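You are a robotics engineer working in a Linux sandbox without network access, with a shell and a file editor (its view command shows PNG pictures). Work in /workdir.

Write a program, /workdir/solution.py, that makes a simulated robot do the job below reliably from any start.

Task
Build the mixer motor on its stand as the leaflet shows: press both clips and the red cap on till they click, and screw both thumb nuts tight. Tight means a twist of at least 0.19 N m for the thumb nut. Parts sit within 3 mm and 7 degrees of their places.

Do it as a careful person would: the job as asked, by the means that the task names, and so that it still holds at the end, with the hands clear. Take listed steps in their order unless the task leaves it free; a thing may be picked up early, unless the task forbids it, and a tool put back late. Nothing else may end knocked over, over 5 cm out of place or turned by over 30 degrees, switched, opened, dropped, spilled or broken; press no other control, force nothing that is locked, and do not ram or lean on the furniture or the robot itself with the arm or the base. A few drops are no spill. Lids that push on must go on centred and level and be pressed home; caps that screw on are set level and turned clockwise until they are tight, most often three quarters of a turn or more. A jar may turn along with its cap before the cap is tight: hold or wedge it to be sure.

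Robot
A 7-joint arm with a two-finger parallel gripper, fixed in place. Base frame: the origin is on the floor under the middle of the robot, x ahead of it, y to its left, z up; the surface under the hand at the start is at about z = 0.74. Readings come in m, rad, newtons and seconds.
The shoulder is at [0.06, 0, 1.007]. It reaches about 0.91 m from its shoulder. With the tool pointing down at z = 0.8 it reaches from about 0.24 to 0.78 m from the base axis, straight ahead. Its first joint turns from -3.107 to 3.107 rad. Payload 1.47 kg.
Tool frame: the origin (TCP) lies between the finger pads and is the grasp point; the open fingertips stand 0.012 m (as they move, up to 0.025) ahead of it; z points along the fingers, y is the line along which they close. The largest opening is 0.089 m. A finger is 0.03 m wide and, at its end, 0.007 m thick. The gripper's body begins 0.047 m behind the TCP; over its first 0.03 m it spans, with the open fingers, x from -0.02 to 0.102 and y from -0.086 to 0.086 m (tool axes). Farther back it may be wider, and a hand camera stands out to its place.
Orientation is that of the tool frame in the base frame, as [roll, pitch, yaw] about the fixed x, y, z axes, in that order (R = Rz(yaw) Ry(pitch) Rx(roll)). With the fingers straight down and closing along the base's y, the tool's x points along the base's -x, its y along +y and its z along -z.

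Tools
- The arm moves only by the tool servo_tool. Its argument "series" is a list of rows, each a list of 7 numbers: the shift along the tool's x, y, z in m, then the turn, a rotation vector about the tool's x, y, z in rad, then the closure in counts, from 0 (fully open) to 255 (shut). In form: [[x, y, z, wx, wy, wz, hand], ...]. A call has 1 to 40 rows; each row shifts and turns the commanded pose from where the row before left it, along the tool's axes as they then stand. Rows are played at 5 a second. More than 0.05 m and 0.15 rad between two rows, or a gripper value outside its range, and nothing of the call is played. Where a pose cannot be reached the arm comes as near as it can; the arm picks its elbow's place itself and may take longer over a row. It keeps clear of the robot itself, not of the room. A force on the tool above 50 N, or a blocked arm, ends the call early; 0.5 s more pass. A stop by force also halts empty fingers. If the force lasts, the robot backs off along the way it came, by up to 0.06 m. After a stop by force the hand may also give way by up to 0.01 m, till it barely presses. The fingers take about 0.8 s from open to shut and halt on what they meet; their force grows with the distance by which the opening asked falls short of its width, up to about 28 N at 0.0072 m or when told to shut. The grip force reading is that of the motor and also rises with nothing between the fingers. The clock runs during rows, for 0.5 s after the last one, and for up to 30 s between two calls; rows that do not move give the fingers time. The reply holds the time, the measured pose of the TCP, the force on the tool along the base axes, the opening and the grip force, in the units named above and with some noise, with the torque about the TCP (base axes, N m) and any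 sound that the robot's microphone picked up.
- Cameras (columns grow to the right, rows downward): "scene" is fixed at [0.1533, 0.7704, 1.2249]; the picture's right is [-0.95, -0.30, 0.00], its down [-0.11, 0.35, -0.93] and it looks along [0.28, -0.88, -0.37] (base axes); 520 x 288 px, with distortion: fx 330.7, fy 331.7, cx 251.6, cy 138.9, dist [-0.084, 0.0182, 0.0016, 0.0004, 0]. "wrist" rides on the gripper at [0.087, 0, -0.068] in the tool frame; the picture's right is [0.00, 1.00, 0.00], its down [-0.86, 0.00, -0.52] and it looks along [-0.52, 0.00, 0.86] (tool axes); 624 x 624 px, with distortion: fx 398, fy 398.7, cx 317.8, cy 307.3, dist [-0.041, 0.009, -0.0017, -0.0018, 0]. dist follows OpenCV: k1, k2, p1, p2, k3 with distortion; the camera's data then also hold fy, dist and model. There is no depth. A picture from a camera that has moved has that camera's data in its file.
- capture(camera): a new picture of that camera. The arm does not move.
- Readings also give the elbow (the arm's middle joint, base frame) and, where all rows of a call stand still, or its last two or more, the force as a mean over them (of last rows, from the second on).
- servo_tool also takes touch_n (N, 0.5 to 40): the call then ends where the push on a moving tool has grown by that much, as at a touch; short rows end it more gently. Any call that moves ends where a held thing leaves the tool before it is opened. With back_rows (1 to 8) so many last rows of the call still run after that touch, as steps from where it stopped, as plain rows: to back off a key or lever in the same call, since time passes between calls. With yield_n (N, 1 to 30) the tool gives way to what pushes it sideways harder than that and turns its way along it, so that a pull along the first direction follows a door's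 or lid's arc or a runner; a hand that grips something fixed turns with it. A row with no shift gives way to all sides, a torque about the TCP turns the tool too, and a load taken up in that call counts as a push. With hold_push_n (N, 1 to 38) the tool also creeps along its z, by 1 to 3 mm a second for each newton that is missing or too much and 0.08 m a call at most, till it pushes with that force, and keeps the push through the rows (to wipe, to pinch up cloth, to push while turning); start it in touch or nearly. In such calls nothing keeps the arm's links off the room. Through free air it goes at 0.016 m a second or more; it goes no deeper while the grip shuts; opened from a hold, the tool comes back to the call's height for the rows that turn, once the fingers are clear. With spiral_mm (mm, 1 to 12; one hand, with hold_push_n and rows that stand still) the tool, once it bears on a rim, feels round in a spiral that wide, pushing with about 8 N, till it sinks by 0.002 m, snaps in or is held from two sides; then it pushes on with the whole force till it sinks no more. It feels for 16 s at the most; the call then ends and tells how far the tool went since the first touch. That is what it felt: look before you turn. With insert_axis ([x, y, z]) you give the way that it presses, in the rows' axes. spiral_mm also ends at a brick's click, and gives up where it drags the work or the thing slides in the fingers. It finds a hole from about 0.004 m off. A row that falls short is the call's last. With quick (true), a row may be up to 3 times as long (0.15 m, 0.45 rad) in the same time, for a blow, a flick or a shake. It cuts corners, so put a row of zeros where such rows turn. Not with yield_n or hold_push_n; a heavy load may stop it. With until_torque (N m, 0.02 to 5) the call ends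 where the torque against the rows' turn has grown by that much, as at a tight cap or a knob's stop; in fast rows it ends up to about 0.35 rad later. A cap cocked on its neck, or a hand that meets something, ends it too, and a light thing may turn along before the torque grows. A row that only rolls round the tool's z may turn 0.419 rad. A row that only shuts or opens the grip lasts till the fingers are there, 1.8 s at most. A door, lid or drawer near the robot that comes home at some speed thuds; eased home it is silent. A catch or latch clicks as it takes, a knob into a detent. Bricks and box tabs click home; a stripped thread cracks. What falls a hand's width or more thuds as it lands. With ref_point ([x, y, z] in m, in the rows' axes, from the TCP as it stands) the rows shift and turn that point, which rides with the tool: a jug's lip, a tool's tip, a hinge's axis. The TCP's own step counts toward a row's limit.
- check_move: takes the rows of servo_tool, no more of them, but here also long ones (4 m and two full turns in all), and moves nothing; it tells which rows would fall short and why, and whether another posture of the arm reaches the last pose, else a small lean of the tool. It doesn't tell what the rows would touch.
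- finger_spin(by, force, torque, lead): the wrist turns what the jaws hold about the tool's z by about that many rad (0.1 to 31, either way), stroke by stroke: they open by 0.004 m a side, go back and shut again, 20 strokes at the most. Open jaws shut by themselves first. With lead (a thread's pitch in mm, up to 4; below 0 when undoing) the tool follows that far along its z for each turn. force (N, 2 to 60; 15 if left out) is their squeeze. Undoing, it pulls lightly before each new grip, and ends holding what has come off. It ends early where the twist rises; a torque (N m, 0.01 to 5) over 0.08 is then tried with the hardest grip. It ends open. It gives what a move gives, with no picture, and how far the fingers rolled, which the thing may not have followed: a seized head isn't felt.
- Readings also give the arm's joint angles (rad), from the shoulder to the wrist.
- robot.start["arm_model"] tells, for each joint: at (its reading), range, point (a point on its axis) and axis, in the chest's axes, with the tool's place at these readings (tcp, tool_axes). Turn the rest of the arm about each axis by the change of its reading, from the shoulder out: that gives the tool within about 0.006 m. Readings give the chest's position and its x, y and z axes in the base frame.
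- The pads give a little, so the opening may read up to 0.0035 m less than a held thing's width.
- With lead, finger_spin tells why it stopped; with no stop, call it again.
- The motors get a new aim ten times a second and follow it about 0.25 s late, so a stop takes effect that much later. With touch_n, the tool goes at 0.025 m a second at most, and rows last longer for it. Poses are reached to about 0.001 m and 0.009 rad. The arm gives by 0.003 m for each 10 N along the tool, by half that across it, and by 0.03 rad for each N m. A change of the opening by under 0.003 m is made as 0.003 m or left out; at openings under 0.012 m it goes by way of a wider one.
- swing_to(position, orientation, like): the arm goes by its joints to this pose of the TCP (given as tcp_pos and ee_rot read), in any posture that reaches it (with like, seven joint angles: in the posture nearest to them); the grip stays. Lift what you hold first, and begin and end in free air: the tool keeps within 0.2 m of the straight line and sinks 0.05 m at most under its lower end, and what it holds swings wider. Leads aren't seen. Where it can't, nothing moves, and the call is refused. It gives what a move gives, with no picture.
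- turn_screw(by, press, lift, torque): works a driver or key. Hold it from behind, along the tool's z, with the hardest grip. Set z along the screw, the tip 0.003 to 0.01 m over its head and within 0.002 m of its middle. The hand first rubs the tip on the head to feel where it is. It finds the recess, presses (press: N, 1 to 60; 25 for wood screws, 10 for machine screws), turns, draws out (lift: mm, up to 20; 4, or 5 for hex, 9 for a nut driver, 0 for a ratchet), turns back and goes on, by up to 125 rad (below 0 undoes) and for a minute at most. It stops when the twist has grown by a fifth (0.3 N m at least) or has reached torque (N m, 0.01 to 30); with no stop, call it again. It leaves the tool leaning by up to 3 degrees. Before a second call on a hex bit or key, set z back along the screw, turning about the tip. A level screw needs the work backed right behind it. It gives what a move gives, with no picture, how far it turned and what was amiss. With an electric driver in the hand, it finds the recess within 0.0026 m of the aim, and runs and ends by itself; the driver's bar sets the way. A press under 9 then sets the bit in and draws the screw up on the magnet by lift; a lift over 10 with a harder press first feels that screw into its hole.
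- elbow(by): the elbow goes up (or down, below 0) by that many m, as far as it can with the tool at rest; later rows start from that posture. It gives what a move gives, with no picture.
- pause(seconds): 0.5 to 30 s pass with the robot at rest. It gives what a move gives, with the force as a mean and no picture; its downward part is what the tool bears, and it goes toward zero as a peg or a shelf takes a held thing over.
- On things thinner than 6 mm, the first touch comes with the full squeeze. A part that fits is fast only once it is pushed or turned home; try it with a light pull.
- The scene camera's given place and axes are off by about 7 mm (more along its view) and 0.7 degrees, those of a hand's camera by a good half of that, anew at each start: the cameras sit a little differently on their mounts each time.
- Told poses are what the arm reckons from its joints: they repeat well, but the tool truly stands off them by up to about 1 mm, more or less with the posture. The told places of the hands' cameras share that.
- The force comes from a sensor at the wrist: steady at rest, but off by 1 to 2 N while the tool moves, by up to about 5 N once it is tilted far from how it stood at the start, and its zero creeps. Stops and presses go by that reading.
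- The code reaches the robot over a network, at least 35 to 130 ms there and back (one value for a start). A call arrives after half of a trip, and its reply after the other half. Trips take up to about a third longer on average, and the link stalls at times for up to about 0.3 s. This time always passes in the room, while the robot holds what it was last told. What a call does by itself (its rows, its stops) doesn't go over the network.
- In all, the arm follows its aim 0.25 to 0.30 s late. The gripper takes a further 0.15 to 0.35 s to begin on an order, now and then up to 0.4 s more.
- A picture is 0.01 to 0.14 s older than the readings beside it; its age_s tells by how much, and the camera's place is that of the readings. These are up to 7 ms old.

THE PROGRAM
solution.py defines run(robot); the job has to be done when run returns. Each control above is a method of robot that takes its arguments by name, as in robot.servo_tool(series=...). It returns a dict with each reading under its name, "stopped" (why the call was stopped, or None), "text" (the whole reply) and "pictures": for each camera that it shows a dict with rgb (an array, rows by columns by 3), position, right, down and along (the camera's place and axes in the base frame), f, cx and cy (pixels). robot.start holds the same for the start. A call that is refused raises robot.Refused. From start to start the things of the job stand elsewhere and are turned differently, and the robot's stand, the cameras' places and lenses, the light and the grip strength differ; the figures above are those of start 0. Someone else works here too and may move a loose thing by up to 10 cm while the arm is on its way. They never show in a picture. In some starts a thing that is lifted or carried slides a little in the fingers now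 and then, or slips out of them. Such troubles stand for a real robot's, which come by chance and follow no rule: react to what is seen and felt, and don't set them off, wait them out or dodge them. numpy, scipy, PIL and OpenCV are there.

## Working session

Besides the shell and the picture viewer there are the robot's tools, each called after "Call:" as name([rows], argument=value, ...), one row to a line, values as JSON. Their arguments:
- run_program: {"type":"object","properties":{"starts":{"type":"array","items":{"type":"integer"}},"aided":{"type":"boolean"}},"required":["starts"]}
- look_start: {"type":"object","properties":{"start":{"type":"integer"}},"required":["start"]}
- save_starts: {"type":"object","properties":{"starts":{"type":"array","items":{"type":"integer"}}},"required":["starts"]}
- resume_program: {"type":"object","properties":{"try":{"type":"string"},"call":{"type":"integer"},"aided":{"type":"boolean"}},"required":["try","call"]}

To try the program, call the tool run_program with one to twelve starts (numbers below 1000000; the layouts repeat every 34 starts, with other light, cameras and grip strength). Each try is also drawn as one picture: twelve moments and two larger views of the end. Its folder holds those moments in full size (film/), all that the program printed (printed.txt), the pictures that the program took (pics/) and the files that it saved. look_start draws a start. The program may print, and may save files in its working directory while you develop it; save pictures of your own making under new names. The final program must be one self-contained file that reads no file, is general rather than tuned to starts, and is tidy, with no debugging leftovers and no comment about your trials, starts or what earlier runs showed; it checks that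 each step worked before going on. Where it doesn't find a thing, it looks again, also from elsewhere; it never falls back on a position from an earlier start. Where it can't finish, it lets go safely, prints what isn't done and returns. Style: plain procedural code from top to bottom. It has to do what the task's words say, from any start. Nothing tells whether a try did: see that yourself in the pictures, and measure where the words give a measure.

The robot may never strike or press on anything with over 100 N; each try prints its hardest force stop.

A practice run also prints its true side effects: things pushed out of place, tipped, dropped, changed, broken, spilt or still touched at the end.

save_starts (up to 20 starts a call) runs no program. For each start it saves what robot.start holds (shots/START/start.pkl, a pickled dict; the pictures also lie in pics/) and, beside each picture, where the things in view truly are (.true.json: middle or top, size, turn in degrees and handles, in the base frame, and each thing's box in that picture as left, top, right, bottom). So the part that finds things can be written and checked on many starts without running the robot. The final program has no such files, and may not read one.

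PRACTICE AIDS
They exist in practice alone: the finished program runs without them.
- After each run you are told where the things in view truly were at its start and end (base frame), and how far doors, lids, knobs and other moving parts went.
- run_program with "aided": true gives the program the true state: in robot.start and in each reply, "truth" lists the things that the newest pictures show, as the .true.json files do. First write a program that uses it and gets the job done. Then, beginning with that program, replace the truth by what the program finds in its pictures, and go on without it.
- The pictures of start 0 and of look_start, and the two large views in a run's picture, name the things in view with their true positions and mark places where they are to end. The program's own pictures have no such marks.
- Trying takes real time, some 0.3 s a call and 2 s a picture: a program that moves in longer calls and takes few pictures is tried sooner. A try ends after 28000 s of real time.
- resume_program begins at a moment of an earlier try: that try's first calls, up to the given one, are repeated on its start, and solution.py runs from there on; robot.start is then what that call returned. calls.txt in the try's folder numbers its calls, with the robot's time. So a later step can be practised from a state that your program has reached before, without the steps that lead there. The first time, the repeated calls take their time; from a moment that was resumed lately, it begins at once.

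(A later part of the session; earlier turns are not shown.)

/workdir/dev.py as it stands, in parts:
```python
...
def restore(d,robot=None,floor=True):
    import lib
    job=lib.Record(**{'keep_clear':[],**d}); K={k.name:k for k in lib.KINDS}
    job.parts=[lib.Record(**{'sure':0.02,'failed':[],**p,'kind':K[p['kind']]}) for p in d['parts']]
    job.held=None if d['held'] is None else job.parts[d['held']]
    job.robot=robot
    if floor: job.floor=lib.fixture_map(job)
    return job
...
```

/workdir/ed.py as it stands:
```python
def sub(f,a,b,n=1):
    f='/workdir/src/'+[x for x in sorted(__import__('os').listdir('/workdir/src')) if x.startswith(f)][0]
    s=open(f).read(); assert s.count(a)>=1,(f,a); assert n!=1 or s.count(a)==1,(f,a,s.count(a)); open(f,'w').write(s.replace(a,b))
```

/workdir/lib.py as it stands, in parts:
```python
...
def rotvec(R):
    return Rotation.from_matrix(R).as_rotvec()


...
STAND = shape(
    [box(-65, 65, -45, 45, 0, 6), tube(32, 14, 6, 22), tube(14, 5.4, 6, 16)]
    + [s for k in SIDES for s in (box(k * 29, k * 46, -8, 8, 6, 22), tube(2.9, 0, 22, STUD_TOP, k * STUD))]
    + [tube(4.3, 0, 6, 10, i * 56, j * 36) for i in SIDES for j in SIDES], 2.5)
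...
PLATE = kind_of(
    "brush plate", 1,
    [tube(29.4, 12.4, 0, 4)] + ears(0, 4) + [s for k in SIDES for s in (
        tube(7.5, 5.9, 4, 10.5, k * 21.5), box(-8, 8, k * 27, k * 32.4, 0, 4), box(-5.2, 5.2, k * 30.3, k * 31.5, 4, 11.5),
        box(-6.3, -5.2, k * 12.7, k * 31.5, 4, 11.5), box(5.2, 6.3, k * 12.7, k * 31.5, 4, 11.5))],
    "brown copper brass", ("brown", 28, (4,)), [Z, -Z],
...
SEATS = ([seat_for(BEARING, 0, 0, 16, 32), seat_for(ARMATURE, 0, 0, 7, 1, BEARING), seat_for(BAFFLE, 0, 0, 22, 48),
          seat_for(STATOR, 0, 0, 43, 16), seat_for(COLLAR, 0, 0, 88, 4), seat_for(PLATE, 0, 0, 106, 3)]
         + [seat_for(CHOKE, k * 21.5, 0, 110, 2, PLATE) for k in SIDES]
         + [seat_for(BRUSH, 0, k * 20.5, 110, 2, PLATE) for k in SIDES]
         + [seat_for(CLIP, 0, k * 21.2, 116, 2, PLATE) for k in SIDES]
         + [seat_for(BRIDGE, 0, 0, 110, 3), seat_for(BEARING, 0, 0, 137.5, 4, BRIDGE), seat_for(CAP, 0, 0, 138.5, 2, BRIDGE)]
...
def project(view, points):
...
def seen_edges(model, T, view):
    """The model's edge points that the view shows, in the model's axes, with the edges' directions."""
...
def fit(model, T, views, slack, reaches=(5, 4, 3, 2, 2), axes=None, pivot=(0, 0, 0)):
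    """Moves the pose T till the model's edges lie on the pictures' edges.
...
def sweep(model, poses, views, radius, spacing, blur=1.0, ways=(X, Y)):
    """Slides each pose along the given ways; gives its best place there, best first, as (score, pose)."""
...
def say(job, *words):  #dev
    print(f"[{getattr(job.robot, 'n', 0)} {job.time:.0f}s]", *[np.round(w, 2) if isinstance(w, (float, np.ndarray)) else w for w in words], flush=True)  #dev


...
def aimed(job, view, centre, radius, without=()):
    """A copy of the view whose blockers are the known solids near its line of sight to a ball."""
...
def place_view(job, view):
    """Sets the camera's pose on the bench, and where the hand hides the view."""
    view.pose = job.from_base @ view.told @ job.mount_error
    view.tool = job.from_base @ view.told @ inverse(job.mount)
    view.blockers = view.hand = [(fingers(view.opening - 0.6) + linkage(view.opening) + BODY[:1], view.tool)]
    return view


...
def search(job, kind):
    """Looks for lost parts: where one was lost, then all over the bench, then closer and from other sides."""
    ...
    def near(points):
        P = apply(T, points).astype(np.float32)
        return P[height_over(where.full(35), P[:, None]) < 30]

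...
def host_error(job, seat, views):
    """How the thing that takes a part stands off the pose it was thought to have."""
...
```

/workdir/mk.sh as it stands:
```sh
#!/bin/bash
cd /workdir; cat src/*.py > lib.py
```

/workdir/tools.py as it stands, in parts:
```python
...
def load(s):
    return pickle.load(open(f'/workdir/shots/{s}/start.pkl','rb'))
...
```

Call:
run_program(starts=[1041,1043,282,283,284,285,286,287], aided=true)

```text
start 1041: the program ran to its end; ended at 1167 s after 579 calls; force stops 0; side effects: none; picture: runs/037_start1041/film.png
truly, at the start (base frame, m): motor bearing middle [0.179, 0.351, 0.744], turned -21.0 degrees; motor bearing middle [0.334, 0.339, 0.753], turned 160.0 degrees; mixer armature middle [0.436, 0.397, 0.819], turned -177.0 degrees; air baffle middle [0.495, 0.101, 0.755], turned 51.0 degrees; wound stator middle [0.625, 0.156, 0.767], turned -6.0 degrees; insulating collar middle [0.646, -0.076, 0.749], turned 58.0 degrees; brush plate middle [0.739, -0.027, 0.746], turned -42.0 degrees; copper choke middle [0.298, 0.355, 0.758], turned -123.0 degrees; motor brush middle [0.47, 0.189, 0.748], turned 35.0 degrees; bearing bridge middle [0.685, 0.063, 0.757], turned -153.0 degrees; brush clip middle [0.398, 0.2, 0.746], turned 113.0 degrees; thumb nut middle [0.211, 0.454, 0.754], turned 130.0 degrees; brush clip middle [0.394, 0.153, 0.746], turned 50.0 degrees; thumb nut middle [0.482, 0.309, 0.758], turned 171.0 degrees; bearing cap middle [0.464, 0.553, 0.747], turned -34.0 degrees; motor parts board middle [0.354, 0.382, 0.753], turned -45.0 degrees
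truly, at the end (base frame, m): mixer armature middle [0.552, 0.233, 0.817], turned -147.0 degrees; air baffle middle [0.552, 0.233, 0.777], turned -45.0 degrees; wound stator middle [0.552, 0.233, 0.81], turned -45.0 degrees; insulating collar middle [0.552, 0.233, 0.837], turned 135.0 degrees; brush plate middle [0.552, 0.234, 0.852], turned -45.0 degrees; motor brush middle [0.566, 0.248, 0.859], turned 135.0 degrees; motor brush middle [0.537, 0.219, 0.859], turned 135.0 degrees; bearing bridge middle [0.551, 0.233, 0.867], turned 135.0 degrees; brush clip middle [0.566, 0.249, 0.863], turned -45.0 degrees; thumb nut middle [0.578, 0.206, 0.892], turned 109.0 degrees; brush clip middle [0.537, 0.219, 0.863], turned 134.0 degrees; thumb nut middle [0.525, 0.26, 0.892], turned 79.0 degrees; bearing cap middle [0.551, 0.233, 0.885], turned -34.0 degrees; motor leaflet middle [0.699, 0.353, 0.873], turned -45.0 degrees; motor parts board middle [0.354, 0.382, 0.753], turned -45.0 degrees
                                                                                                                                                                                                                                                                                                                                                                                                                                                                                                                                                                                                                                                                                                                                                                                                                                                                                                                                                                                                                                                                                                                                                                                                                                                                                                                                                                                                                                                  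                                                                                                                                                                                                                                                                                                                                                                                                                                                                                                                                                                                                                                                                                                                                                                                                                                                                                                                                                                                                                                                                                                                                                .

start 1043: the program ran to its end; ended at 1139 s after 598 calls; force stops 0; side effects: none; picture: runs/037_start1043/film.png
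truly, at the start (base frame, m): motor bearing middle [0.356, 0.31, 0.753], turned 25.0 degrees; motor bearing middle [0.221, 0.382, 0.753], turned -143.0 degrees; mixer armature middle [0.386, 0.543, 0.81], turned -24.0 degrees; air baffle middle [0.562, 0.011, 0.755], turned 104.0 degrees; wound stator middle [0.845, 0.125, 0.767], turned -85.0 degrees; insulating collar middle [0.653, -0.068, 0.749], turned 14.0 degrees; brush plate middle [0.627, 0.129, 0.746], turned 161.0 degrees; motor brush middle [0.151, 0.342, 0.744], turned -130.0 degrees; copper choke middle [0.565, 0.232, 0.749], turned 179.0 degrees; motor brush middle [0.465, 0.337, 0.748], turned -124.0 degrees; copper choke middle [0.358, 0.162, 0.749], turned 42.0 degrees; bearing bridge middle [0.462, 0.093, 0.757], turned -149.0 degrees; brush clip middle [0.238, 0.234, 0.746], turned 116.0 degrees; thumb nut middle [0.314, 0.624, 0.754], turned 111.0 degrees; brush clip middle [0.381, 0.136, 0.746], turned 22.0 degrees; thumb nut middle [0.294, 0.572, 0.754], turned 115.0 degrees
truly, at the end (base frame, m): air baffle middle [0.481, 0.234, 0.777], turned 135.0 degrees; wound stator middle [0.481, 0.233, 0.81], turned -45.0 degrees; insulating collar middle [0.481, 0.233, 0.837], turned -45.0 degrees; brush plate middle [0.481, 0.234, 0.852], turned 135.0 degrees; motor brush middle [0.496, 0.249, 0.859], turned -45.0 degrees; bearing bridge middle [0.48, 0.233, 0.867], turned 135.0 degrees; brush clip middle [0.496, 0.249, 0.863], turned -45.0 degrees; thumb nut middle [0.508, 0.206, 0.892], turned 92.0 degrees; brush clip middle [0.466, 0.219, 0.863], turned -45.0 degrees; thumb nut middle [0.454, 0.26, 0.892], turned 93.0 degrees; bearing cap middle [0.48, 0.233, 0.885], turned 95.0 degrees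; motor leaflet middle [0.622, 0.365, 0.873], turned -44.0 degrees; motor parts board middle [0.283, 0.382, 0.753], turned -45.0 degrees
                                                                                                                                                                                                                                                                                                                                                                                                                                                                                                                                                                                                                                                                                                                                                                                                                                                                                                                                                                                                                                                                                                                                                                                                                                                                                                                                                                                                                                                                                                                                                                                                                                                                                                                                                                                                                                                                                                                                                                                                                                                                                                                                                                                                                                                                                                                                                       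                                                                                                                                                                                                                                           .

start 282: the program ran to its end; ended at 377 s after 201 calls; force stops 0; side effects: none; picture: runs/037_start282/film.png
truly, at the start (base frame, m): motor bearing middle [0.33, 0.431, 0.753], turned 72.0 degrees; motor bearing middle [0.269, 0.252, 0.744], turned -117.0 degrees; mixer armature middle [0.622, 0.195, 0.81], turned -140.0 degrees; air baffle middle [0.464, 0.14, 0.755], turned -128.0 degrees; wound stator middle [0.564, 0.084, 0.767], turned 45.0 degrees; insulating collar middle [0.681, -0.067, 0.749], turned -29.0 degrees; brush plate middle [0.797, -0.001, 0.746], turned 42.0 degrees; motor brush middle [0.171, 0.367, 0.748], turned 56.0 degrees; copper choke middle [0.421, 0.387, 0.758], turned -141.0 degrees; motor brush middle [0.457, 0.521, 0.748], turned -113.0 degrees; copper choke middle [0.203, 0.342, 0.749], turned 52.0 degrees; bearing bridge middle [0.722, 0.078, 0.757], turned -158.0 degrees; brush clip middle [0.197, 0.485, 0.746], turned 126.0 degrees; thumb nut middle [0.434, 0.259, 0.754], turned 161.0 degrees; brush clip middle [0.377, 0.199, 0.749], turned 1.0 degrees; thumb nut middle [0.526, 0.331, 0.754], turned 0.0 degrees
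truly, at the end (base frame, m): motor bearing middle [0.33, 0.431, 0.753], turned 72.0 degrees; motor bearing middle [0.551, 0.236, 0.765], turned -40.0 degrees; mixer armature middle [0.622, 0.195, 0.81], turned -140.0 degrees; air baffle middle [0.464, 0.14, 0.755], turned -128.0 degrees; wound stator middle [0.564, 0.084, 0.767], turned 45.0 degrees; insulating collar middle [0.681, -0.067, 0.749], turned -29.0 degrees; brush plate middle [0.797, -0.001, 0.746], turned 42.0 degrees; motor brush middle [0.171, 0.367, 0.748], turned 56.0 degrees; copper choke middle [0.421, 0.387, 0.758], turned -141.0 degrees; motor brush middle [0.457, 0.521, 0.748], turned -113.0 degrees; copper choke middle [0.203, 0.342, 0.749], turned 52.0 degrees; bearing bridge middle [0.722, 0.078, 0.757], turned -158.0 degrees; brush clip middle [0.197, 0.485, 0.746], turned 126.0 degrees; thumb nut middle [0.434, 0.259, 0.754], turned 161.0 degrees; brush clip middle [0.377, 0.199, 0.749], turned 1.0 degrees; thumb nut middle [0.526, 0.331, 0.754], turned 0.0 degrees
                                                                                                                                                                                                                                                                                                                                                                                                                                                                                                                                                                                                                                                                                                                                                                                                                                                                                                                                                                                                                                                                                                                                                                                                                                                                                                                                                                                       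                                                                                                                                                                                                                                                                                                                                                                                                                                                                                                                                                                                                                                                                                                                                                                                                                                                                                                                                                                                                                                                                                                                                                                                                           .

start 283: the program ran to its end; ended at 1471 s after 811 calls; force stops 0; side effects: none; picture: runs/037_start283/film.png
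truly, at the start (base frame, m): motor bearing middle [0.509, 0.281, 0.75], turned 9.0 degrees; motor bearing middle [0.5, 0.12, 0.744], turned 149.0 degrees; mixer armature middle [0.481, 0.593, 0.81], turned -161.0 degrees; air baffle middle [0.565, 0.024, 0.755], turned -38.0 degrees; wound stator middle [0.673, 0.067, 0.767], turned -18.0 degrees; insulating collar middle [0.733, -0.112, 0.749], turned 106.0 degrees; brush plate middle [0.854, -0.042, 0.746], turned -31.0 degrees; motor brush middle [0.575, 0.107, 0.748], turned 7.0 degrees; copper choke middle [0.267, 0.458, 0.749], turned 4.0 degrees; motor brush middle [0.54, 0.271, 0.748], turned 43.0 degrees; copper choke middle [0.463, 0.274, 0.758], turned -162.0 degrees; bearing bridge middle [0.931, 0.038, 0.757], turned 152.0 degrees; brush clip middle [0.547, 0.439, 0.746], turned -12.0 degrees; thumb nut middle [0.464, 0.195, 0.754], turned 66.0 degrees; brush clip middle [0.419, 0.568, 0.746], turned 130.0 degrees; thumb nut middle [0.313, 0.352, 0.763], turned -32.0 degrees
truly, at the end (base frame, m): mixer armature middle [0.587, 0.198, 0.817], turned -146.0 degrees; air baffle middle [0.587, 0.198, 0.777], turned -45.0 degrees; wound stator middle [0.587, 0.198, 0.81], turned -45.0 degrees; insulating collar middle [0.587, 0.198, 0.837], turned 135.0 degrees; brush plate middle [0.587, 0.198, 0.852], turned -45.0 degrees; motor brush middle [0.573, 0.184, 0.859], turned -44.0 degrees; bearing bridge middle [0.587, 0.198, 0.867], turned 135.0 degrees; brush clip middle [0.572, 0.184, 0.863], turned 135.0 degrees; thumb nut middle [0.56, 0.225, 0.892], turned 43.0 degrees; brush clip middle [0.602, 0.213, 0.863], turned 135.0 degrees; thumb nut middle [0.614, 0.171, 0.892], turned -55.0 degrees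; bearing cap middle [0.587, 0.198, 0.885], turned 91.0 degrees; motor leaflet middle [0.772, 0.275, 0.873], turned -43.0 degrees; motor parts board middle [0.369, 0.334, 0.753], turned -46.0 degrees
                                                                                                                                                                                                                                                                                                                                                                                                                                                                                                                                                                                                                                                                                                                                                                                                                                                                                                                                                                                                                                                                                                                                                                                                                                                                                                                                                                                                                                                                                                                                                                                                                                                                                                                                                                                                                                                                                                                                                                                                                                                                                                                                                                                                                                                                                        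                                                                                                                                                                                                                                                                                                          .

start 284: the program ran to its end; ended at 1720 s after 917 calls; force stops 0; side effects: none; picture: runs/037_start284/film.png
truly, at the start (base frame, m): motor bearing middle [0.279, 0.41, 0.753], turned 170.0 degrees; motor bearing middle [0.376, 0.354, 0.753], turned 152.0 degrees; mixer armature middle [0.387, 0.188, 0.81], turned -151.0 degrees; air baffle middle [0.545, 0.113, 0.755], turned 50.0 degrees; wound stator middle [0.679, 0.1, 0.767], turned 42.0 degrees; insulating collar middle [0.626, -0.014, 0.749], turned -18.0 degrees; brush plate middle [0.753, 0.027, 0.746], turned 51.0 degrees; motor brush middle [0.395, 0.317, 0.757], turned -153.0 degrees; copper choke middle [0.217, 0.532, 0.749], turned 138.0 degrees; motor brush middle [0.488, 0.207, 0.744], turned -133.0 degrees; copper choke middle [0.361, 0.586, 0.749], turned -28.0 degrees; bearing bridge middle [0.81, 0.126, 0.757], turned 43.0 degrees; brush clip middle [0.481, 0.352, 0.746], turned 88.0 degrees; thumb nut middle [0.251, 0.354, 0.763], turned 172.0 degrees; brush clip middle [0.215, 0.468, 0.755], turned 63.0 degrees; thumb nut middle [0.598, 0.198, 0.754], turned 46.0 degrees
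truly, at the end (base frame, m): mixer armature middle [0.516, 0.269, 0.817], turned -151.0 degrees; air baffle middle [0.516, 0.269, 0.777], turned 135.0 degrees; wound stator middle [0.517, 0.269, 0.81], turned 135.0 degrees; insulating collar middle [0.517, 0.269, 0.837], turned -45.0 degrees; brush plate middle [0.517, 0.269, 0.852], turned 135.0 degrees; motor brush middle [0.531, 0.283, 0.859], turned -45.0 degrees; bearing bridge middle [0.517, 0.269, 0.867], turned -45.0 degrees; brush clip middle [0.502, 0.254, 0.863], turned -45.0 degrees; thumb nut middle [0.543, 0.242, 0.892], turned 151.0 degrees; brush clip middle [0.531, 0.284, 0.863], turned 135.0 degrees; thumb nut middle [0.489, 0.296, 0.892], turned 19.0 degrees; bearing cap middle [0.517, 0.269, 0.885], turned -27.0 degrees; motor leaflet middle [0.664, 0.388, 0.873], turned -45.0 degrees; motor parts board middle [0.318, 0.417, 0.753], turned -45.0 degrees
                                                                                                                                                                                                                                                                                                                                                                                                                                                                                                                                                                                                                                                                                                                                                                                                                                                                                                                                                                                                                                                                                                                                                                                                                                                                                                                                                                                                                                                                                                                 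                                                                                                                                                                                                                                                                                                                                                                                                                                                                                                                                                                                                                                                                                                                                                                                                                                                                                                                                                                                                                                                                                 .

start 285: the program ran to its end; ended at 1489 s after 808 calls; force stops 0; side effects: none; picture: runs/037_start285/film.png
truly, at the start (base frame, m): motor bearing middle [0.484, 0.518, 0.744], turned 49.0 degrees; motor bearing middle [0.216, 0.4, 0.753], turned -121.0 degrees; mixer armature middle [0.369, 0.192, 0.81], turned 118.0 degrees; air baffle middle [0.653, 0.096, 0.755], turned -142.0 degrees; wound stator middle [0.488, 0.113, 0.767], turned 136.0 degrees; insulating collar middle [0.672, -0.062, 0.749], turned -56.0 degrees; brush plate middle [0.731, 0.017, 0.746], turned 137.0 degrees; motor brush middle [0.571, 0.297, 0.748], turned -118.0 degrees; motor brush middle [0.452, 0.201, 0.748], turned 97.0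 degrees; bearing bridge middle [0.842, 0.092, 0.757], turned -120.0 degrees; brush clip middle [0.342, 0.281, 0.755], turned 87.0 degrees; thumb nut middle [0.287, 0.563, 0.754], turned 66.0 degrees; brush clip middle [0.501, 0.317, 0.746], turned -13.0 degrees; thumb nut middle [0.151, 0.388, 0.754], turned 16.0 degrees; bearing cap middle [0.322, 0.378, 0.756], turned 4.0 degrees
truly, at the end (base frame, m): brush plate middle [0.552, 0.233, 0.852], turned 135.0 degrees; motor brush middle [0.566, 0.248, 0.859], turned 134.0 degrees; bearing bridge middle [0.551, 0.234, 0.867], turned -45.0 degrees; brush clip middle [0.567, 0.248, 0.863], turned 135.0 degrees; thumb nut middle [0.525, 0.26, 0.892], turned 44.0 degrees; brush clip middle [0.537, 0.218, 0.863], turned 135.0 degrees; thumb nut middle [0.578, 0.206, 0.892], turned -5.0 degrees; bearing cap middle [0.551, 0.234, 0.885], turned 5.0 degrees; motor leaflet middle [0.699, 0.353, 0.873], turned -45.0 degrees; motor parts board middle [0.354, 0.382, 0.753], turned -45.0 degrees
                                                                                                                                                                                                                                                                                                                                                                                                                                                                                                                                                                                                                                                                                                                                                                                                                                                                                                                                                                                                                                                                                                                                                                                                                                                                                                                                                                                            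                                                                                                                                                                                                                                                                                                                                                                                                                                                                                                                                                                                                                                                                                                                                                                                                                                                                                                                                                                                                                                                                                                                                                                                                      .

start 286: the program ran to its end; ended at 1598 s after 890 calls; force stops 0; side effects: none; picture: runs/037_start286/film.png
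truly, at the start (base frame, m): motor bearing middle [0.155, 0.394, 0.744], turned -82.0 degrees; motor bearing middle [0.361, 0.181, 0.744], turned -96.0 degrees; mixer armature middle [0.238, 0.363, 0.819], turned -122.0 degrees; air baffle middle [0.496, 0.118, 0.755], turned 66.0 degrees; wound stator middle [0.575, 0.246, 0.767], turned 50.0 degrees; insulating collar middle [0.412, 0.261, 0.749], turned 135.0 degrees; brush plate middle [0.683, 0.134, 0.746], turned -38.0 degrees; motor brush middle [0.456, 0.185, 0.748], turned -27.0 degrees; copper choke middle [0.277, 0.318, 0.745], turned -150.0 degrees; motor brush middle [0.336, 0.313, 0.748], turned 33.0 degrees; copper choke middle [0.244, 0.535, 0.758], turned -28.0 degrees; bearing bridge middle [0.601, 0.002, 0.757], turned -32.0 degrees; brush clip middle [0.363, 0.673, 0.746], turned 169.0 degrees; thumb nut middle [0.186, 0.548, 0.763], turned 24.0 degrees; brush clip middle [0.271, 0.266, 0.746], turned -93.0 degrees; thumb nut middle [0.386, 0.594, 0.754], turned 148.0 degrees
truly, at the end (base frame, m): mixer armature middle [0.445, 0.34, 0.817], turned -122.0 degrees; air baffle middle [0.445, 0.339, 0.777], turned 135.0 degrees; wound stator middle [0.445, 0.34, 0.81], turned -45.0 degrees; insulating collar middle [0.445, 0.339, 0.837], turned 135.0 degrees; brush plate middle [0.446, 0.339, 0.852], turned -45.0 degrees; bearing bridge middle [0.445, 0.339, 0.867], turned -45.0 degrees; brush clip middle [0.46, 0.354, 0.863], turned -45.0 degrees; thumb nut middle [0.472, 0.313, 0.892], turned 6.0 degrees; brush clip middle [0.431, 0.324, 0.863], turned -45.0 degrees; thumb nut middle [0.419, 0.366, 0.892], turned 121.0 degrees; bearing cap middle [0.445, 0.339, 0.885], turned 119.0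 degrees; motor leaflet middle [0.593, 0.459, 0.873], turned -45.0 degrees; motor parts board middle [0.247, 0.488, 0.753], turned -45.0 degrees
                                                                                                                                                                                                                                                                                                                                                                                                                                                                                                                                                                                                                                                                                                                                                                                                                                                                                                                                                                                                                                                                                                                                                                                                                                                                                                                                                                                                                                                                                                                                                                                                                                                                                                                                                                                                                                                                                                                                                                                                                                                                                                                                                                                                                                                                                                                                               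                                                                                                                                                                                                                                                   .

start 287: the program ran to its end; ended at 726 s after 474 calls; force stops 0; side effects: mot field is still touched; picture: runs/037_start287/film.png
truly, at the start (base frame, m): motor bearing middle [0.222, 0.235, 0.744], turned 117.0 degrees; motor bearing middle [0.379, 0.158, 0.744], turned -173.0 degrees; mixer armature middle [0.585, 0.276, 0.793], turned -150.0 degrees; air baffle middle [0.621, -0.031, 0.755], turned 47.0 degrees; wound stator middle [0.44, 0.102, 0.767], turned -112.0 degrees; insulating collar middle [0.659, -0.135, 0.749], turned 176.0 degrees; brush plate middle [0.791, -0.022, 0.746], turned 3.0 degrees; motor brush middle [0.44, 0.446, 0.748], turned 134.0 degrees; copper choke middle [0.4, 0.197, 0.749], turned 75.0 degrees; motor brush middle [0.441, 0.26, 0.748], turned 79.0 degrees; copper choke middle [0.423, 0.504, 0.749], turned 65.0 degrees; bearing bridge middle [0.556, 0.048, 0.757], turned 105.0 degrees; brush clip middle [0.462, 0.227, 0.752], turned 28.0 degrees; thumb nut middle [0.106, 0.353, 0.754], turned -21.0 degrees; brush clip middle [0.2, 0.467, 0.746], turned -163.0 degrees; thumb nut middle [0.262, 0.409, 0.763], turned 15.0 degrees
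truly, at the end (base frame, m): motor bearing middle [0.222, 0.235, 0.744], turned 117.0 degrees; mixer armature middle [0.516, 0.198, 0.817], turned -57.0 degrees; air baffle middle [0.517, 0.198, 0.777], turned 135.0 degrees; wound stator middle [0.112, -0.012, 0.169], turned -102.0 degrees; insulating collar middle [0.659, -0.135, 0.749], turned 176.0 degrees; brush plate middle [0.791, -0.022, 0.746], turned 3.0 degrees; motor brush middle [0.44, 0.446, 0.748], turned 134.0 degrees; copper choke middle [0.4, 0.197, 0.749], turned 75.0 degrees; motor brush middle [0.441, 0.26, 0.748], turned 79.0 degrees; bearing bridge middle [0.556, 0.048, 0.757], turned 105.0 degrees; brush clip middle [0.462, 0.227, 0.752], turned 28.0 degrees; thumb nut middle [0.106, 0.353, 0.754], turned -21.0 degrees; thumb nut middle [0.262, 0.409, 0.763], turned 15.0 degrees; bearing cap middle [0.19, 0.35, 0.756], turned 12.0 degrees; motor leaflet middle [0.671, 0.324, 0.873], turned -45.0 degrees; motor parts board middle [0.318, 0.346, 0.753], turned -45.0 degrees
                                                                                                                                                                                                                                                                                                                                                                                                                                                                                                                                                                                                                                                                                                                                                                                                                                                                                                                                                                                                                                                                                                                                                                                                                                                                                                                                                                                     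                                                                                                                                                                                                                                                                                                                                                                                                                                                                                                                                                                                                                                                                                                                                                                                                                                                                                                                                                                                                                                                                                                                                                                                                             .
```

```bash
cd /workdir; cat > t75.py <<'EOF'
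import glob,re,collections,numpy as np
D=collections.defaultdict(list)
for r in sorted(glob.glob('runs/037_start2*')):
    L=open(r+'/printed.txt').read().split('\n'); tag=None
    for l in L:
        m=re.search(r'\] (EMPTY|FILLED) (\d+)',l)
        if m: tag=(int(m[2]),m[1])
        if 'fell in?' in l and tag: D[tag].append([float(x) for x in l.split()[-4:]]); tag=None
        if 'FALSE' in l: print(r,l)
for j in range(17):
    F,E=np.array(D[j,'FILLED']),np.array(D[j,'EMPTY']); print(j,len(F),'filled min',F.min(0)[:3],'empty max',E.max(0)[1:3])
EOF
python t75.py; grep -v " find \| carry " runs/037_start282/printed.txt | cut -c1-170 | uniq | head -30
```

```text
runs/037_start286 [386 617s] FALSE NEGATIVE
0 5 filled min [2.   0.71 0.43] empty max [0.38 0.  ]
1 5 filled min [2.   0.36 0.29] empty max [0.23 0.  ]
2 5 filled min [2.   0.54 0.88] empty max [0.35 0.08]
3 4 filled min [2.   0.52 0.77] empty max [0.35 0.75]
4 4 filled min [2.   0.63 0.5 ] empty max [0.31 0.51]
5 4 filled min [2.   0.59 0.63] empty max [0.39 0.07]
6 4 filled min [2.   0.42 0.14] empty max [0.49 0.  ]
7 4 filled min [2.   0.52 0.78] empty max [0.49 0.02]
8 4 filled min [2.   0.66 0.73] empty max [0.65 0.  ]
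9 4 filled min [2.   0.68 0.75] empty max [0.6  0.01]
10 4 filled min [2.   0.67 0.93] empty max [0.36 0.  ]
11 4 filled min [2.   0.7  0.91] empty max [0.41 0.  ]
12 4 filled min [2.   0.59 0.6 ] empty max [0.26 0.09]
13 4 filled min [2.   0.7  0.52] empty max [0.47 0.  ]
14 4 filled min [2.   0.65 0.89] empty max [0.32 0.  ]
15 4 filled min [2.   0.63 0.75] empty max [0.23 0.  ]
16 4 filled min [2.   0.65 0.72] empty max [0.31 0.  ]
[23 33s] SURVEY []
== checkpoint 0 at call 23
[24 54s] EMPTY 0
[34 74s] fell in? bearing 2 0.3 0.0 1.62
[34 74s] PLAN bearing 18.25 w 26 lean 50 50 lift 4.78 seat
[39 92s] refit 0.73 [1.14 0.  ] [-212.92 -187.77    3.73] 0.0 T[-0.1,0.6,-0.8]
[41 96s] refit 0.73 [1.04 0.  ] [-212.94 -187.69    3.64] 0.0 T[-0.1,0.5,-0.7]
[44 101s] grip 26.0 26 28.2 [ 0.3 -0.3  0.4] [ 0.08 -0.46  0.21]
[52 125s] hold 0.7 0.0 [ 0.04 -0.09 -0.54] [-0.04  0.04] T[-3.,-0.1,-2.3] tilt1
[52 125s] host 0.25 [ 0.45 -0.31 -1.  ] -0.0
[54 128s] set 1.77 True [-0.22  0.71] [-0.12  0.84 22.77]
[62 137s] host 0.26 [ 0.04 -0.3  -1.03] -0.0
[62 137s] inspect 0.38 0.7 [0.12 1.35 5.25] 16.89 true T[-2.,,0.4,3.9] tilt17
[65 142s] host 0.17 [-0.   -0.13  0.02] 0.0
[65 142s] inspect 0.36 0.77 [0.33 1.12 4.08] 16.83 true T[-2.,,0.4,3.9] tilt17
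[68 145s] host 0.17 [-0.24  0.69 -0.7 ] -0.0
[68 145s] inspect 0.34 0.86 [0.07 1.88 3.32] 17.3 true T[-2.,,0.4,3.9] tilt17
Trying again: no way was found to take the bearing.
[101 208s] fell in? bearing 2 0.55 0.52 2.25
[104 212s] host 0.53 [ 0.85 -0.94 -0.66] -0.0
[104 212s] inspect 0.43 0.71 [-2.93  1.43  4.42] 15.89 true T[-2.,,0.4,3.9] tilt17
[107 216s] host 0.57 [ 0.75 -1.13 -0.79] -0.0
[107 216s] inspect 0.37 0.7 [-1.69  1.99  2.33] 15.89 true T[-2.,,0.4,3.9] tilt17
[110 220s] host 0.55 [ 0.73 -1.23 -1.16] -0.0
[110 220s] inspect 0.37 0.72 [-1.69  2.16  2.77] 15.99 true T[-2.,,0.4,3.9] tilt17
Trying again: no way was found to take the bearing.
[144 282s] fell in? bearing 2 0.54 0.43 0.73
[147 286s] host 0.55 [ 0.99 -0.96 -0.91] -0.0
[147 286s] inspect 0.47 0.71 [-3.03  1.53  4.3 ] 16.06 true T[-2.,,0.4,3.9] tilt17
[150 290s] host 0.56 [ 0.68 -1.17 -0.65] -0.0
```

```bash
cd /workdir && grep -A14 "PLAN stator" runs/037_start287/printed.txt | grep -v " find " | cut -c1-200 | head -24
```

```text
[196 337s] PLAN stator 2.93 w 59 lean 0 0 lift 2.46 seat
[201 343s] refit 0.66 [0.21 0.42] [  13.47 -121.79   26.82] 0.0 T[0.3,0.4,-0.2]
[203 344s] refit 0.68 [0.19 0.31] [  13.45 -121.78   26.82] 0.0 T[0.3,0.4,-0.2]
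[206 348s] grip 58.9 59 27.7 [-0.2  0.7  0.4] [-0.14 -0.41  0.15]
[207 350s] carry [102, 102, 102, 102, 102, 102, 133, 156, 253]
   [208] servo_tool {'heard': 'thud, thud', 'stopped in row 20': 'the held thing left the tool; the commanded pose is now the measured one'}
Trying again: the stator has slipped.
   [209] pause {'heard': 'thud'}
[301 486s] fell in? stator 2 0.34 0.68 5.25
Trying again: the stator was not found.
```

```bash
cd /workdir && sed -n 44,58p runs/037_start282/log.txt | cut -c1-250; grep carry runs/037_start282/printed.txt | head -2; cat > t76.py <<'EOF'
import pickle,dev,lib,sys
from lib import *
np.set_printoptions(precision=2,suppress=True)
r='runs/037_start282'; ims=[]
for n in (52,58,62):
    try: d=pickle.load(open(f'{r}/v/{n}.pkl','rb'))
    except Exception as e: print(n,'none'); continue
    job=dev.restore(d['job']); v=place_view(job,dev.fat(d)); v=aimed(job,v,70*Z,110,[STAND])
    T=sweep(STAND,[np.eye(4)],[v],8,0.7)[0][1]; T,m=fit(STAND,T,[v],(5,5,4,1,1,2)); print(n,T[:3,3],np.degrees(rotvec(T[:3,:3])),m)
    im=v.rgb.copy(); P,_=seen_edges(STAND,np.eye(4),v)
    for p in project(v,P[::2]): cv2.circle(im,tuple(int(round(x)) for x in p),1,(255,0,0),-1)
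    ims.append(im)
cv2.imwrite('tmp/see.png',np.hstack(ims[:2])[:,:,::-1])
EOF
python t76.py; ls runs/037_start282/v | sort -n | tr '\n' ' ' | cut -c1-200
```

```text
[44] servo_tool 1  t=100.7 rt=162 p=[0.2605, 0.2558, 0.7703] F=[0.3, -0.3, 0.4] M=[0.08, 0.05, 0.01] w=0.026 g=28.2 q=[1.398, 0.239, -0.026, 2.56, -1.023, 1.014, 2.758] {'mean force': [0.28, -0.22, 0.48]}
[45] servo_tool 3  t=101.9 rt=163 p=[0.261, 0.256, 0.8106] F=[0.3, -0.8, -0.4] M=[0.09, -0.01, 0.05] w=0.026 g=27.9 q=[1.393, 0.099, -0.01, 2.585, -0.96, 1.084, 2.651] 
[46] servo_tool 40  t=111.3 rt=171 p=[0.478, 0.2301, 0.9149] F=[0.1, 0.1, 0.4] M=[-0.06, 0.04, 0.02] w=0.026 g=28.0 q=[0.278, 0.143, -0.229, 2.491, -1.401, -0.686, 0.686] 
[47] servo_tool 4  t=112.7 rt=172 p=[0.5505, 0.1691, 0.915] F=[0.5, -0.1, 0.1] M=[-0.01, 0.06, 0.05] w=0.026 g=27.7 q=[0.194, 0.251, -0.281, 2.328, -1.424, -0.682, 0.791] 
[48] servo_tool 3 {'touch_n': 8} t=116.4 rt=176 p=[0.5503, 0.1695, 0.8369] F=[0.6, 0.1, -0.6] M=[0.04, 0.01, 0.06] w=0.026 g=28.0 q=[0.257, 0.469, -0.314, 2.398, -1.077, -0.81, 0.426] 
[49] capture
[50] servo_tool 13  t=120.0 rt=180 p=[0.5456, 0.2276, 0.9154] F=[0.4, -0.5, -0.5] M=[0.09, 0.0, 0.09] w=0.026 g=27.9 q=[0.305, 0.232, -0.225, 2.358, -1.253, -0.586, 0.735] 
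[51] servo_tool 4 {'touch_n': 8} t=125.0 rt=185 p=[0.5452, 0.2282, 0.8048] F=[0.2, 0.0, -0.3] M=[0.01, 0.0, 0.04] w=0.026 g=27.8 q=[0.412, 0.567, -0.272, 2.407, -0.792, -0.824, 0.298] 
[52] capture
[53] servo_tool 1  t=126.0 rt=187 p=[0.5452, 0.2279, 0.805] F=[-0.1, -0.1, -0.4] M=[0.03, -0.04, 0.02] w=0.026 g=27.6 q=[0.41, 0.565, -0.272, 2.407, -0.792, -0.822, 0.298] 
[54] servo_tool 1 {'touch_n': 3.0} t=127.5 rt=189 p=[0.5462, 0.2286, 0.793] F=[0.3, -0.2, 0.5] M=[-0.01, 0.05, 0.05] w=0.026 g=28.7 q=[0.407, 0.613, -0.265, 2.393, -0.766, -0.855, 0.276] {'stopped in row 1': "the force on the tool changed by as much 
[55] servo_tool 1  t=128.7 rt=190 p=[0.5462, 0.2286, 0.793] F=[-0.1, -0.4, 0.4] M=[0.02, 0.01, 0.04] w=0.0315 g=0.0 q=[0.408, 0.613, -0.265, 2.393, -0.766, -0.855, 0.276] {'mean force': [0.11, -0.41, 0.28]}
[56] servo_tool 2  t=129.6 rt=191 p=[0.5452, 0.2281, 0.8303] F=[-0.5, -0.1, -0.9] M=[0.06, -0.07, 0.0] w=0.0315 g=0.0 q=[0.38, 0.478, -0.257, 2.417, -0.869, -0.761, 0.36] 
[57] capture
[58] servo_tool 3  t=131.2 rt=193 p=[0.5458, 0.2287, 0.9417] F=[0.0, 0.0, 0.0] M=[0.0, -0.01, 0.01] w=0.0315 g=0.1 q=[0.257, 0.182, -0.183, 2.292, -1.449, -0.552, 0.949] 
[45 102s] carry [75, 75, 75, 81, 81, 81, 81, 81, 81, 81, 81, 81, 81, 81, 81, 75, 174, 174, 174, 174, 174]
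[49 116s] carry [192, 192, 192, 192, 188]
52 [ 3.81 -0.5  -1.16] [ 0.2  -0.44 -0.39] 0.6745087305765812
58 none
62 [ 3.81 -0.93 -0.89] [ 0.14 -0.43 -0.15] 0.6333597867578028
3.pkl 5.pkl 7.pkl 9.pkl 11.pkl 13.pkl 15.pkl 17.pkl 19.pkl 21.pkl 23.pkl 29.pkl 34.pkl 39.pkl 41.pkl 49.pkl 52.pkl 57.pkl 62.pkl 63.pkl 65.pkl 66.pkl 68.pkl 75.pkl 79.pkl 81.pkl 83.pkl 85.pkl 87.pkl 8
```

View /workdir/tmp/see.png

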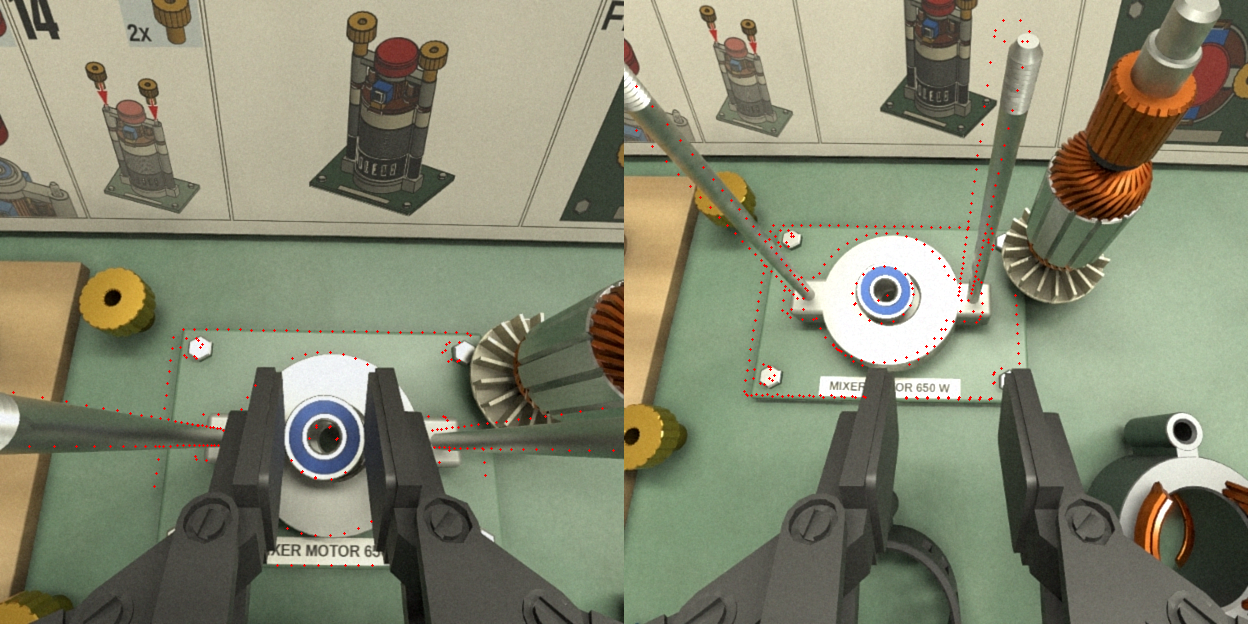

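```bash
cd /workdir && cat > e1.py <<'EOF'
from ed import sub
sub('70','''    found, match = fit(model, T, shown, (1, 1, 0.7, 0, 0, 1 if seat.host is PLATE else 0), (4, 3, 2, 2))
''','''    near, far = (fit(model, S, shown, (1, 1, 0.7, 0, 0, 1 if seat.host is PLATE else 0), (4, 3, 2, 2))
                 for S in (T, sweep(model, [T], shown, 5, 0.5)[0][1]))
    found, match = far if far[1] > near[1] + 0.06 else near
    say(job, "hosts", float(near[1]), float(far[1]), far[0][:3, 3] - near[0][:3, 3])  #dev
''')
EOF
python e1.py && rm e1.py && ./mk.sh && cat > t77.py <<'EOF'
import pickle,dev,lib,glob,re,os
from lib import *
from multiprocessing import Pool
def one(r):
    out=[]; have=sorted(int(os.path.basename(f)[:-4]) for f in glob.glob(r+'/v/*.pkl')); k=None; L=open(r+'/printed.txt').read().split('\n')
    for i,l in enumerate(L):
        m=re.match(r'== checkpoint (\d+)',l); k=int(m[1]) if m else k
        m=re.match(r'\[(\d+) \d+s\] host ([\d.]+)',l)
        if m and 'inspect' not in L[i+1] and (float(m[2])<0.45 or k==0 or int(m[1])%7==0):
            N=[x for x in have if x<=int(m[1])][-2:]; D=[pickle.load(open(f'{r}/v/{n}.pkl','rb')) for n in N]; job=dev.restore(D[-1]['job']); V=[place_view(job,dev.fat(d)) for d in D]
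            F=[]; lib.say=lambda j,w,*f:F.append(f); host_error(job,SEATS[k],V); out.append((r[5:],k,N[-1],round(F[0][0],2),round(F[0][1],2),F[0][2].round(1).tolist(),F[1][1].round(1).tolist()))
    return out
if __name__=='__main__':
    R=sum(Pool(2).map(one,sorted(glob.glob('runs/03[1345 7]_start*'))),[]); print(len(R), 'low',sum(r[3]<0.45 for r in R))
    for r in R:
        if r[4]>r[3]+0.04 or r[3]<0.33: print(r)
    print(np.percentile([np.linalg.norm(r[6][:2]) for r in R if r[1]==0],(50,75,90,100)))
EOF
time OMP_NUM_THREADS=1 python t77.py
```

```text
182 low 18
('031_start210', 10, 504, 0.48, 0.54, [0.0, -0.2, 0.7], [-0.1, -0.3, 2.1])
('031_start223', 6, 240, 0.4, 0.63, [-0.3, -0.0, 1.6], [0.8, -0.4, 1.4])
('031_start226', 0, 53, 0.45, 0.5, [0.2, 0.7, 0.5], [-0.1, -0.3, 0.3])
('031_start226', 6, 203, 0.54, 0.67, [0.0, 0.1, 0.7], [0.6, -0.0, 1.4])
('031_start226', 8, 254, 0.36, 0.71, [0.2, 0.3, 1.3], [0.6, 0.6, 1.8])
('031_start234', 7, 266, 0.57, 0.62, [0.0, -0.1, 0.7], [0.0, -0.4, 0.7])
('033_start253', 1, 76, 0.31, 0.59, [-2.8, 0.8, 0.5], [-2.7, 0.7, 0.8])
('033_start253', 1, 111, 0.38, 0.69, [-0.8, 0.3, 0.9], [-0.6, 0.9, 0.8])
('033_start256', 6, 191, 0.4, 0.6, [-0.5, -0.1, 1.0], [-1.0, 0.2, 0.9])
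('033_start258', 11, 406, 0.48, 0.65, [-0.2, -0.9, -0.2], [-0.4, -1.1, 1.0])
('034_start266', 14, 539, 0.26, 0.64, [-0.9, -1.1, 0.0], [-1.6, -1.0, 0.5])
('035_start277', 8, 287, 0.57, 0.62, [-0.4, -0.1, -0.2], [-0.4, -0.4, 1.2])
('035_start278', 8, 238, 0.5, 0.56, [0.1, -0.2, 0.9], [0.2, -0.1, 0.9])
('035_start278', 10, 287, 0.51, 0.61, [0.1, -0.3, 0.5], [0.5, -0.2, 2.1])
('035_start279', 10, 315, 0.49, 0.61, [-0.4, 0.1, 0.2], [-1.1, 0.5, 1.5])
('035_start280', 7, 239, 0.41, 0.69, [-0.5, 0.3, 1.5], [-0.6, 0.7, 1.4])
('035_start280', 10, 324, 0.44, 0.68, [-1.0, 0.1, 1.2], [-1.1, 0.0, 1.7])
('037_start1043', 0, 82, 0.25, 0.58, [1.0, -0.9, -0.8], [2.2, -1.4, -0.7])
('037_start282', 0, 52, 0.25, 0.53, [3.3, -0.3, 0.3], [3.7, -0.6, -0.7])
('037_start283', 0, 55, 0.42, 0.5, [0.1, 0.4, 0.9], [0.3, 0.5, 0.5])
('037_start283', 6, 341, 0.43, 0.65, [-0.5, 0.1, 1.0], [-1.0, 0.5, 0.6])
('037_start286', 11, 618, 0.39, 0.57, [0.3, -1.0, 0.2], [0.7, -0.8, 1.2])
[0.53851648 0.74479415 1.02841342 3.74833296]
real	0m23.591s
user	0m43.968s
sys	0m0.482s
```

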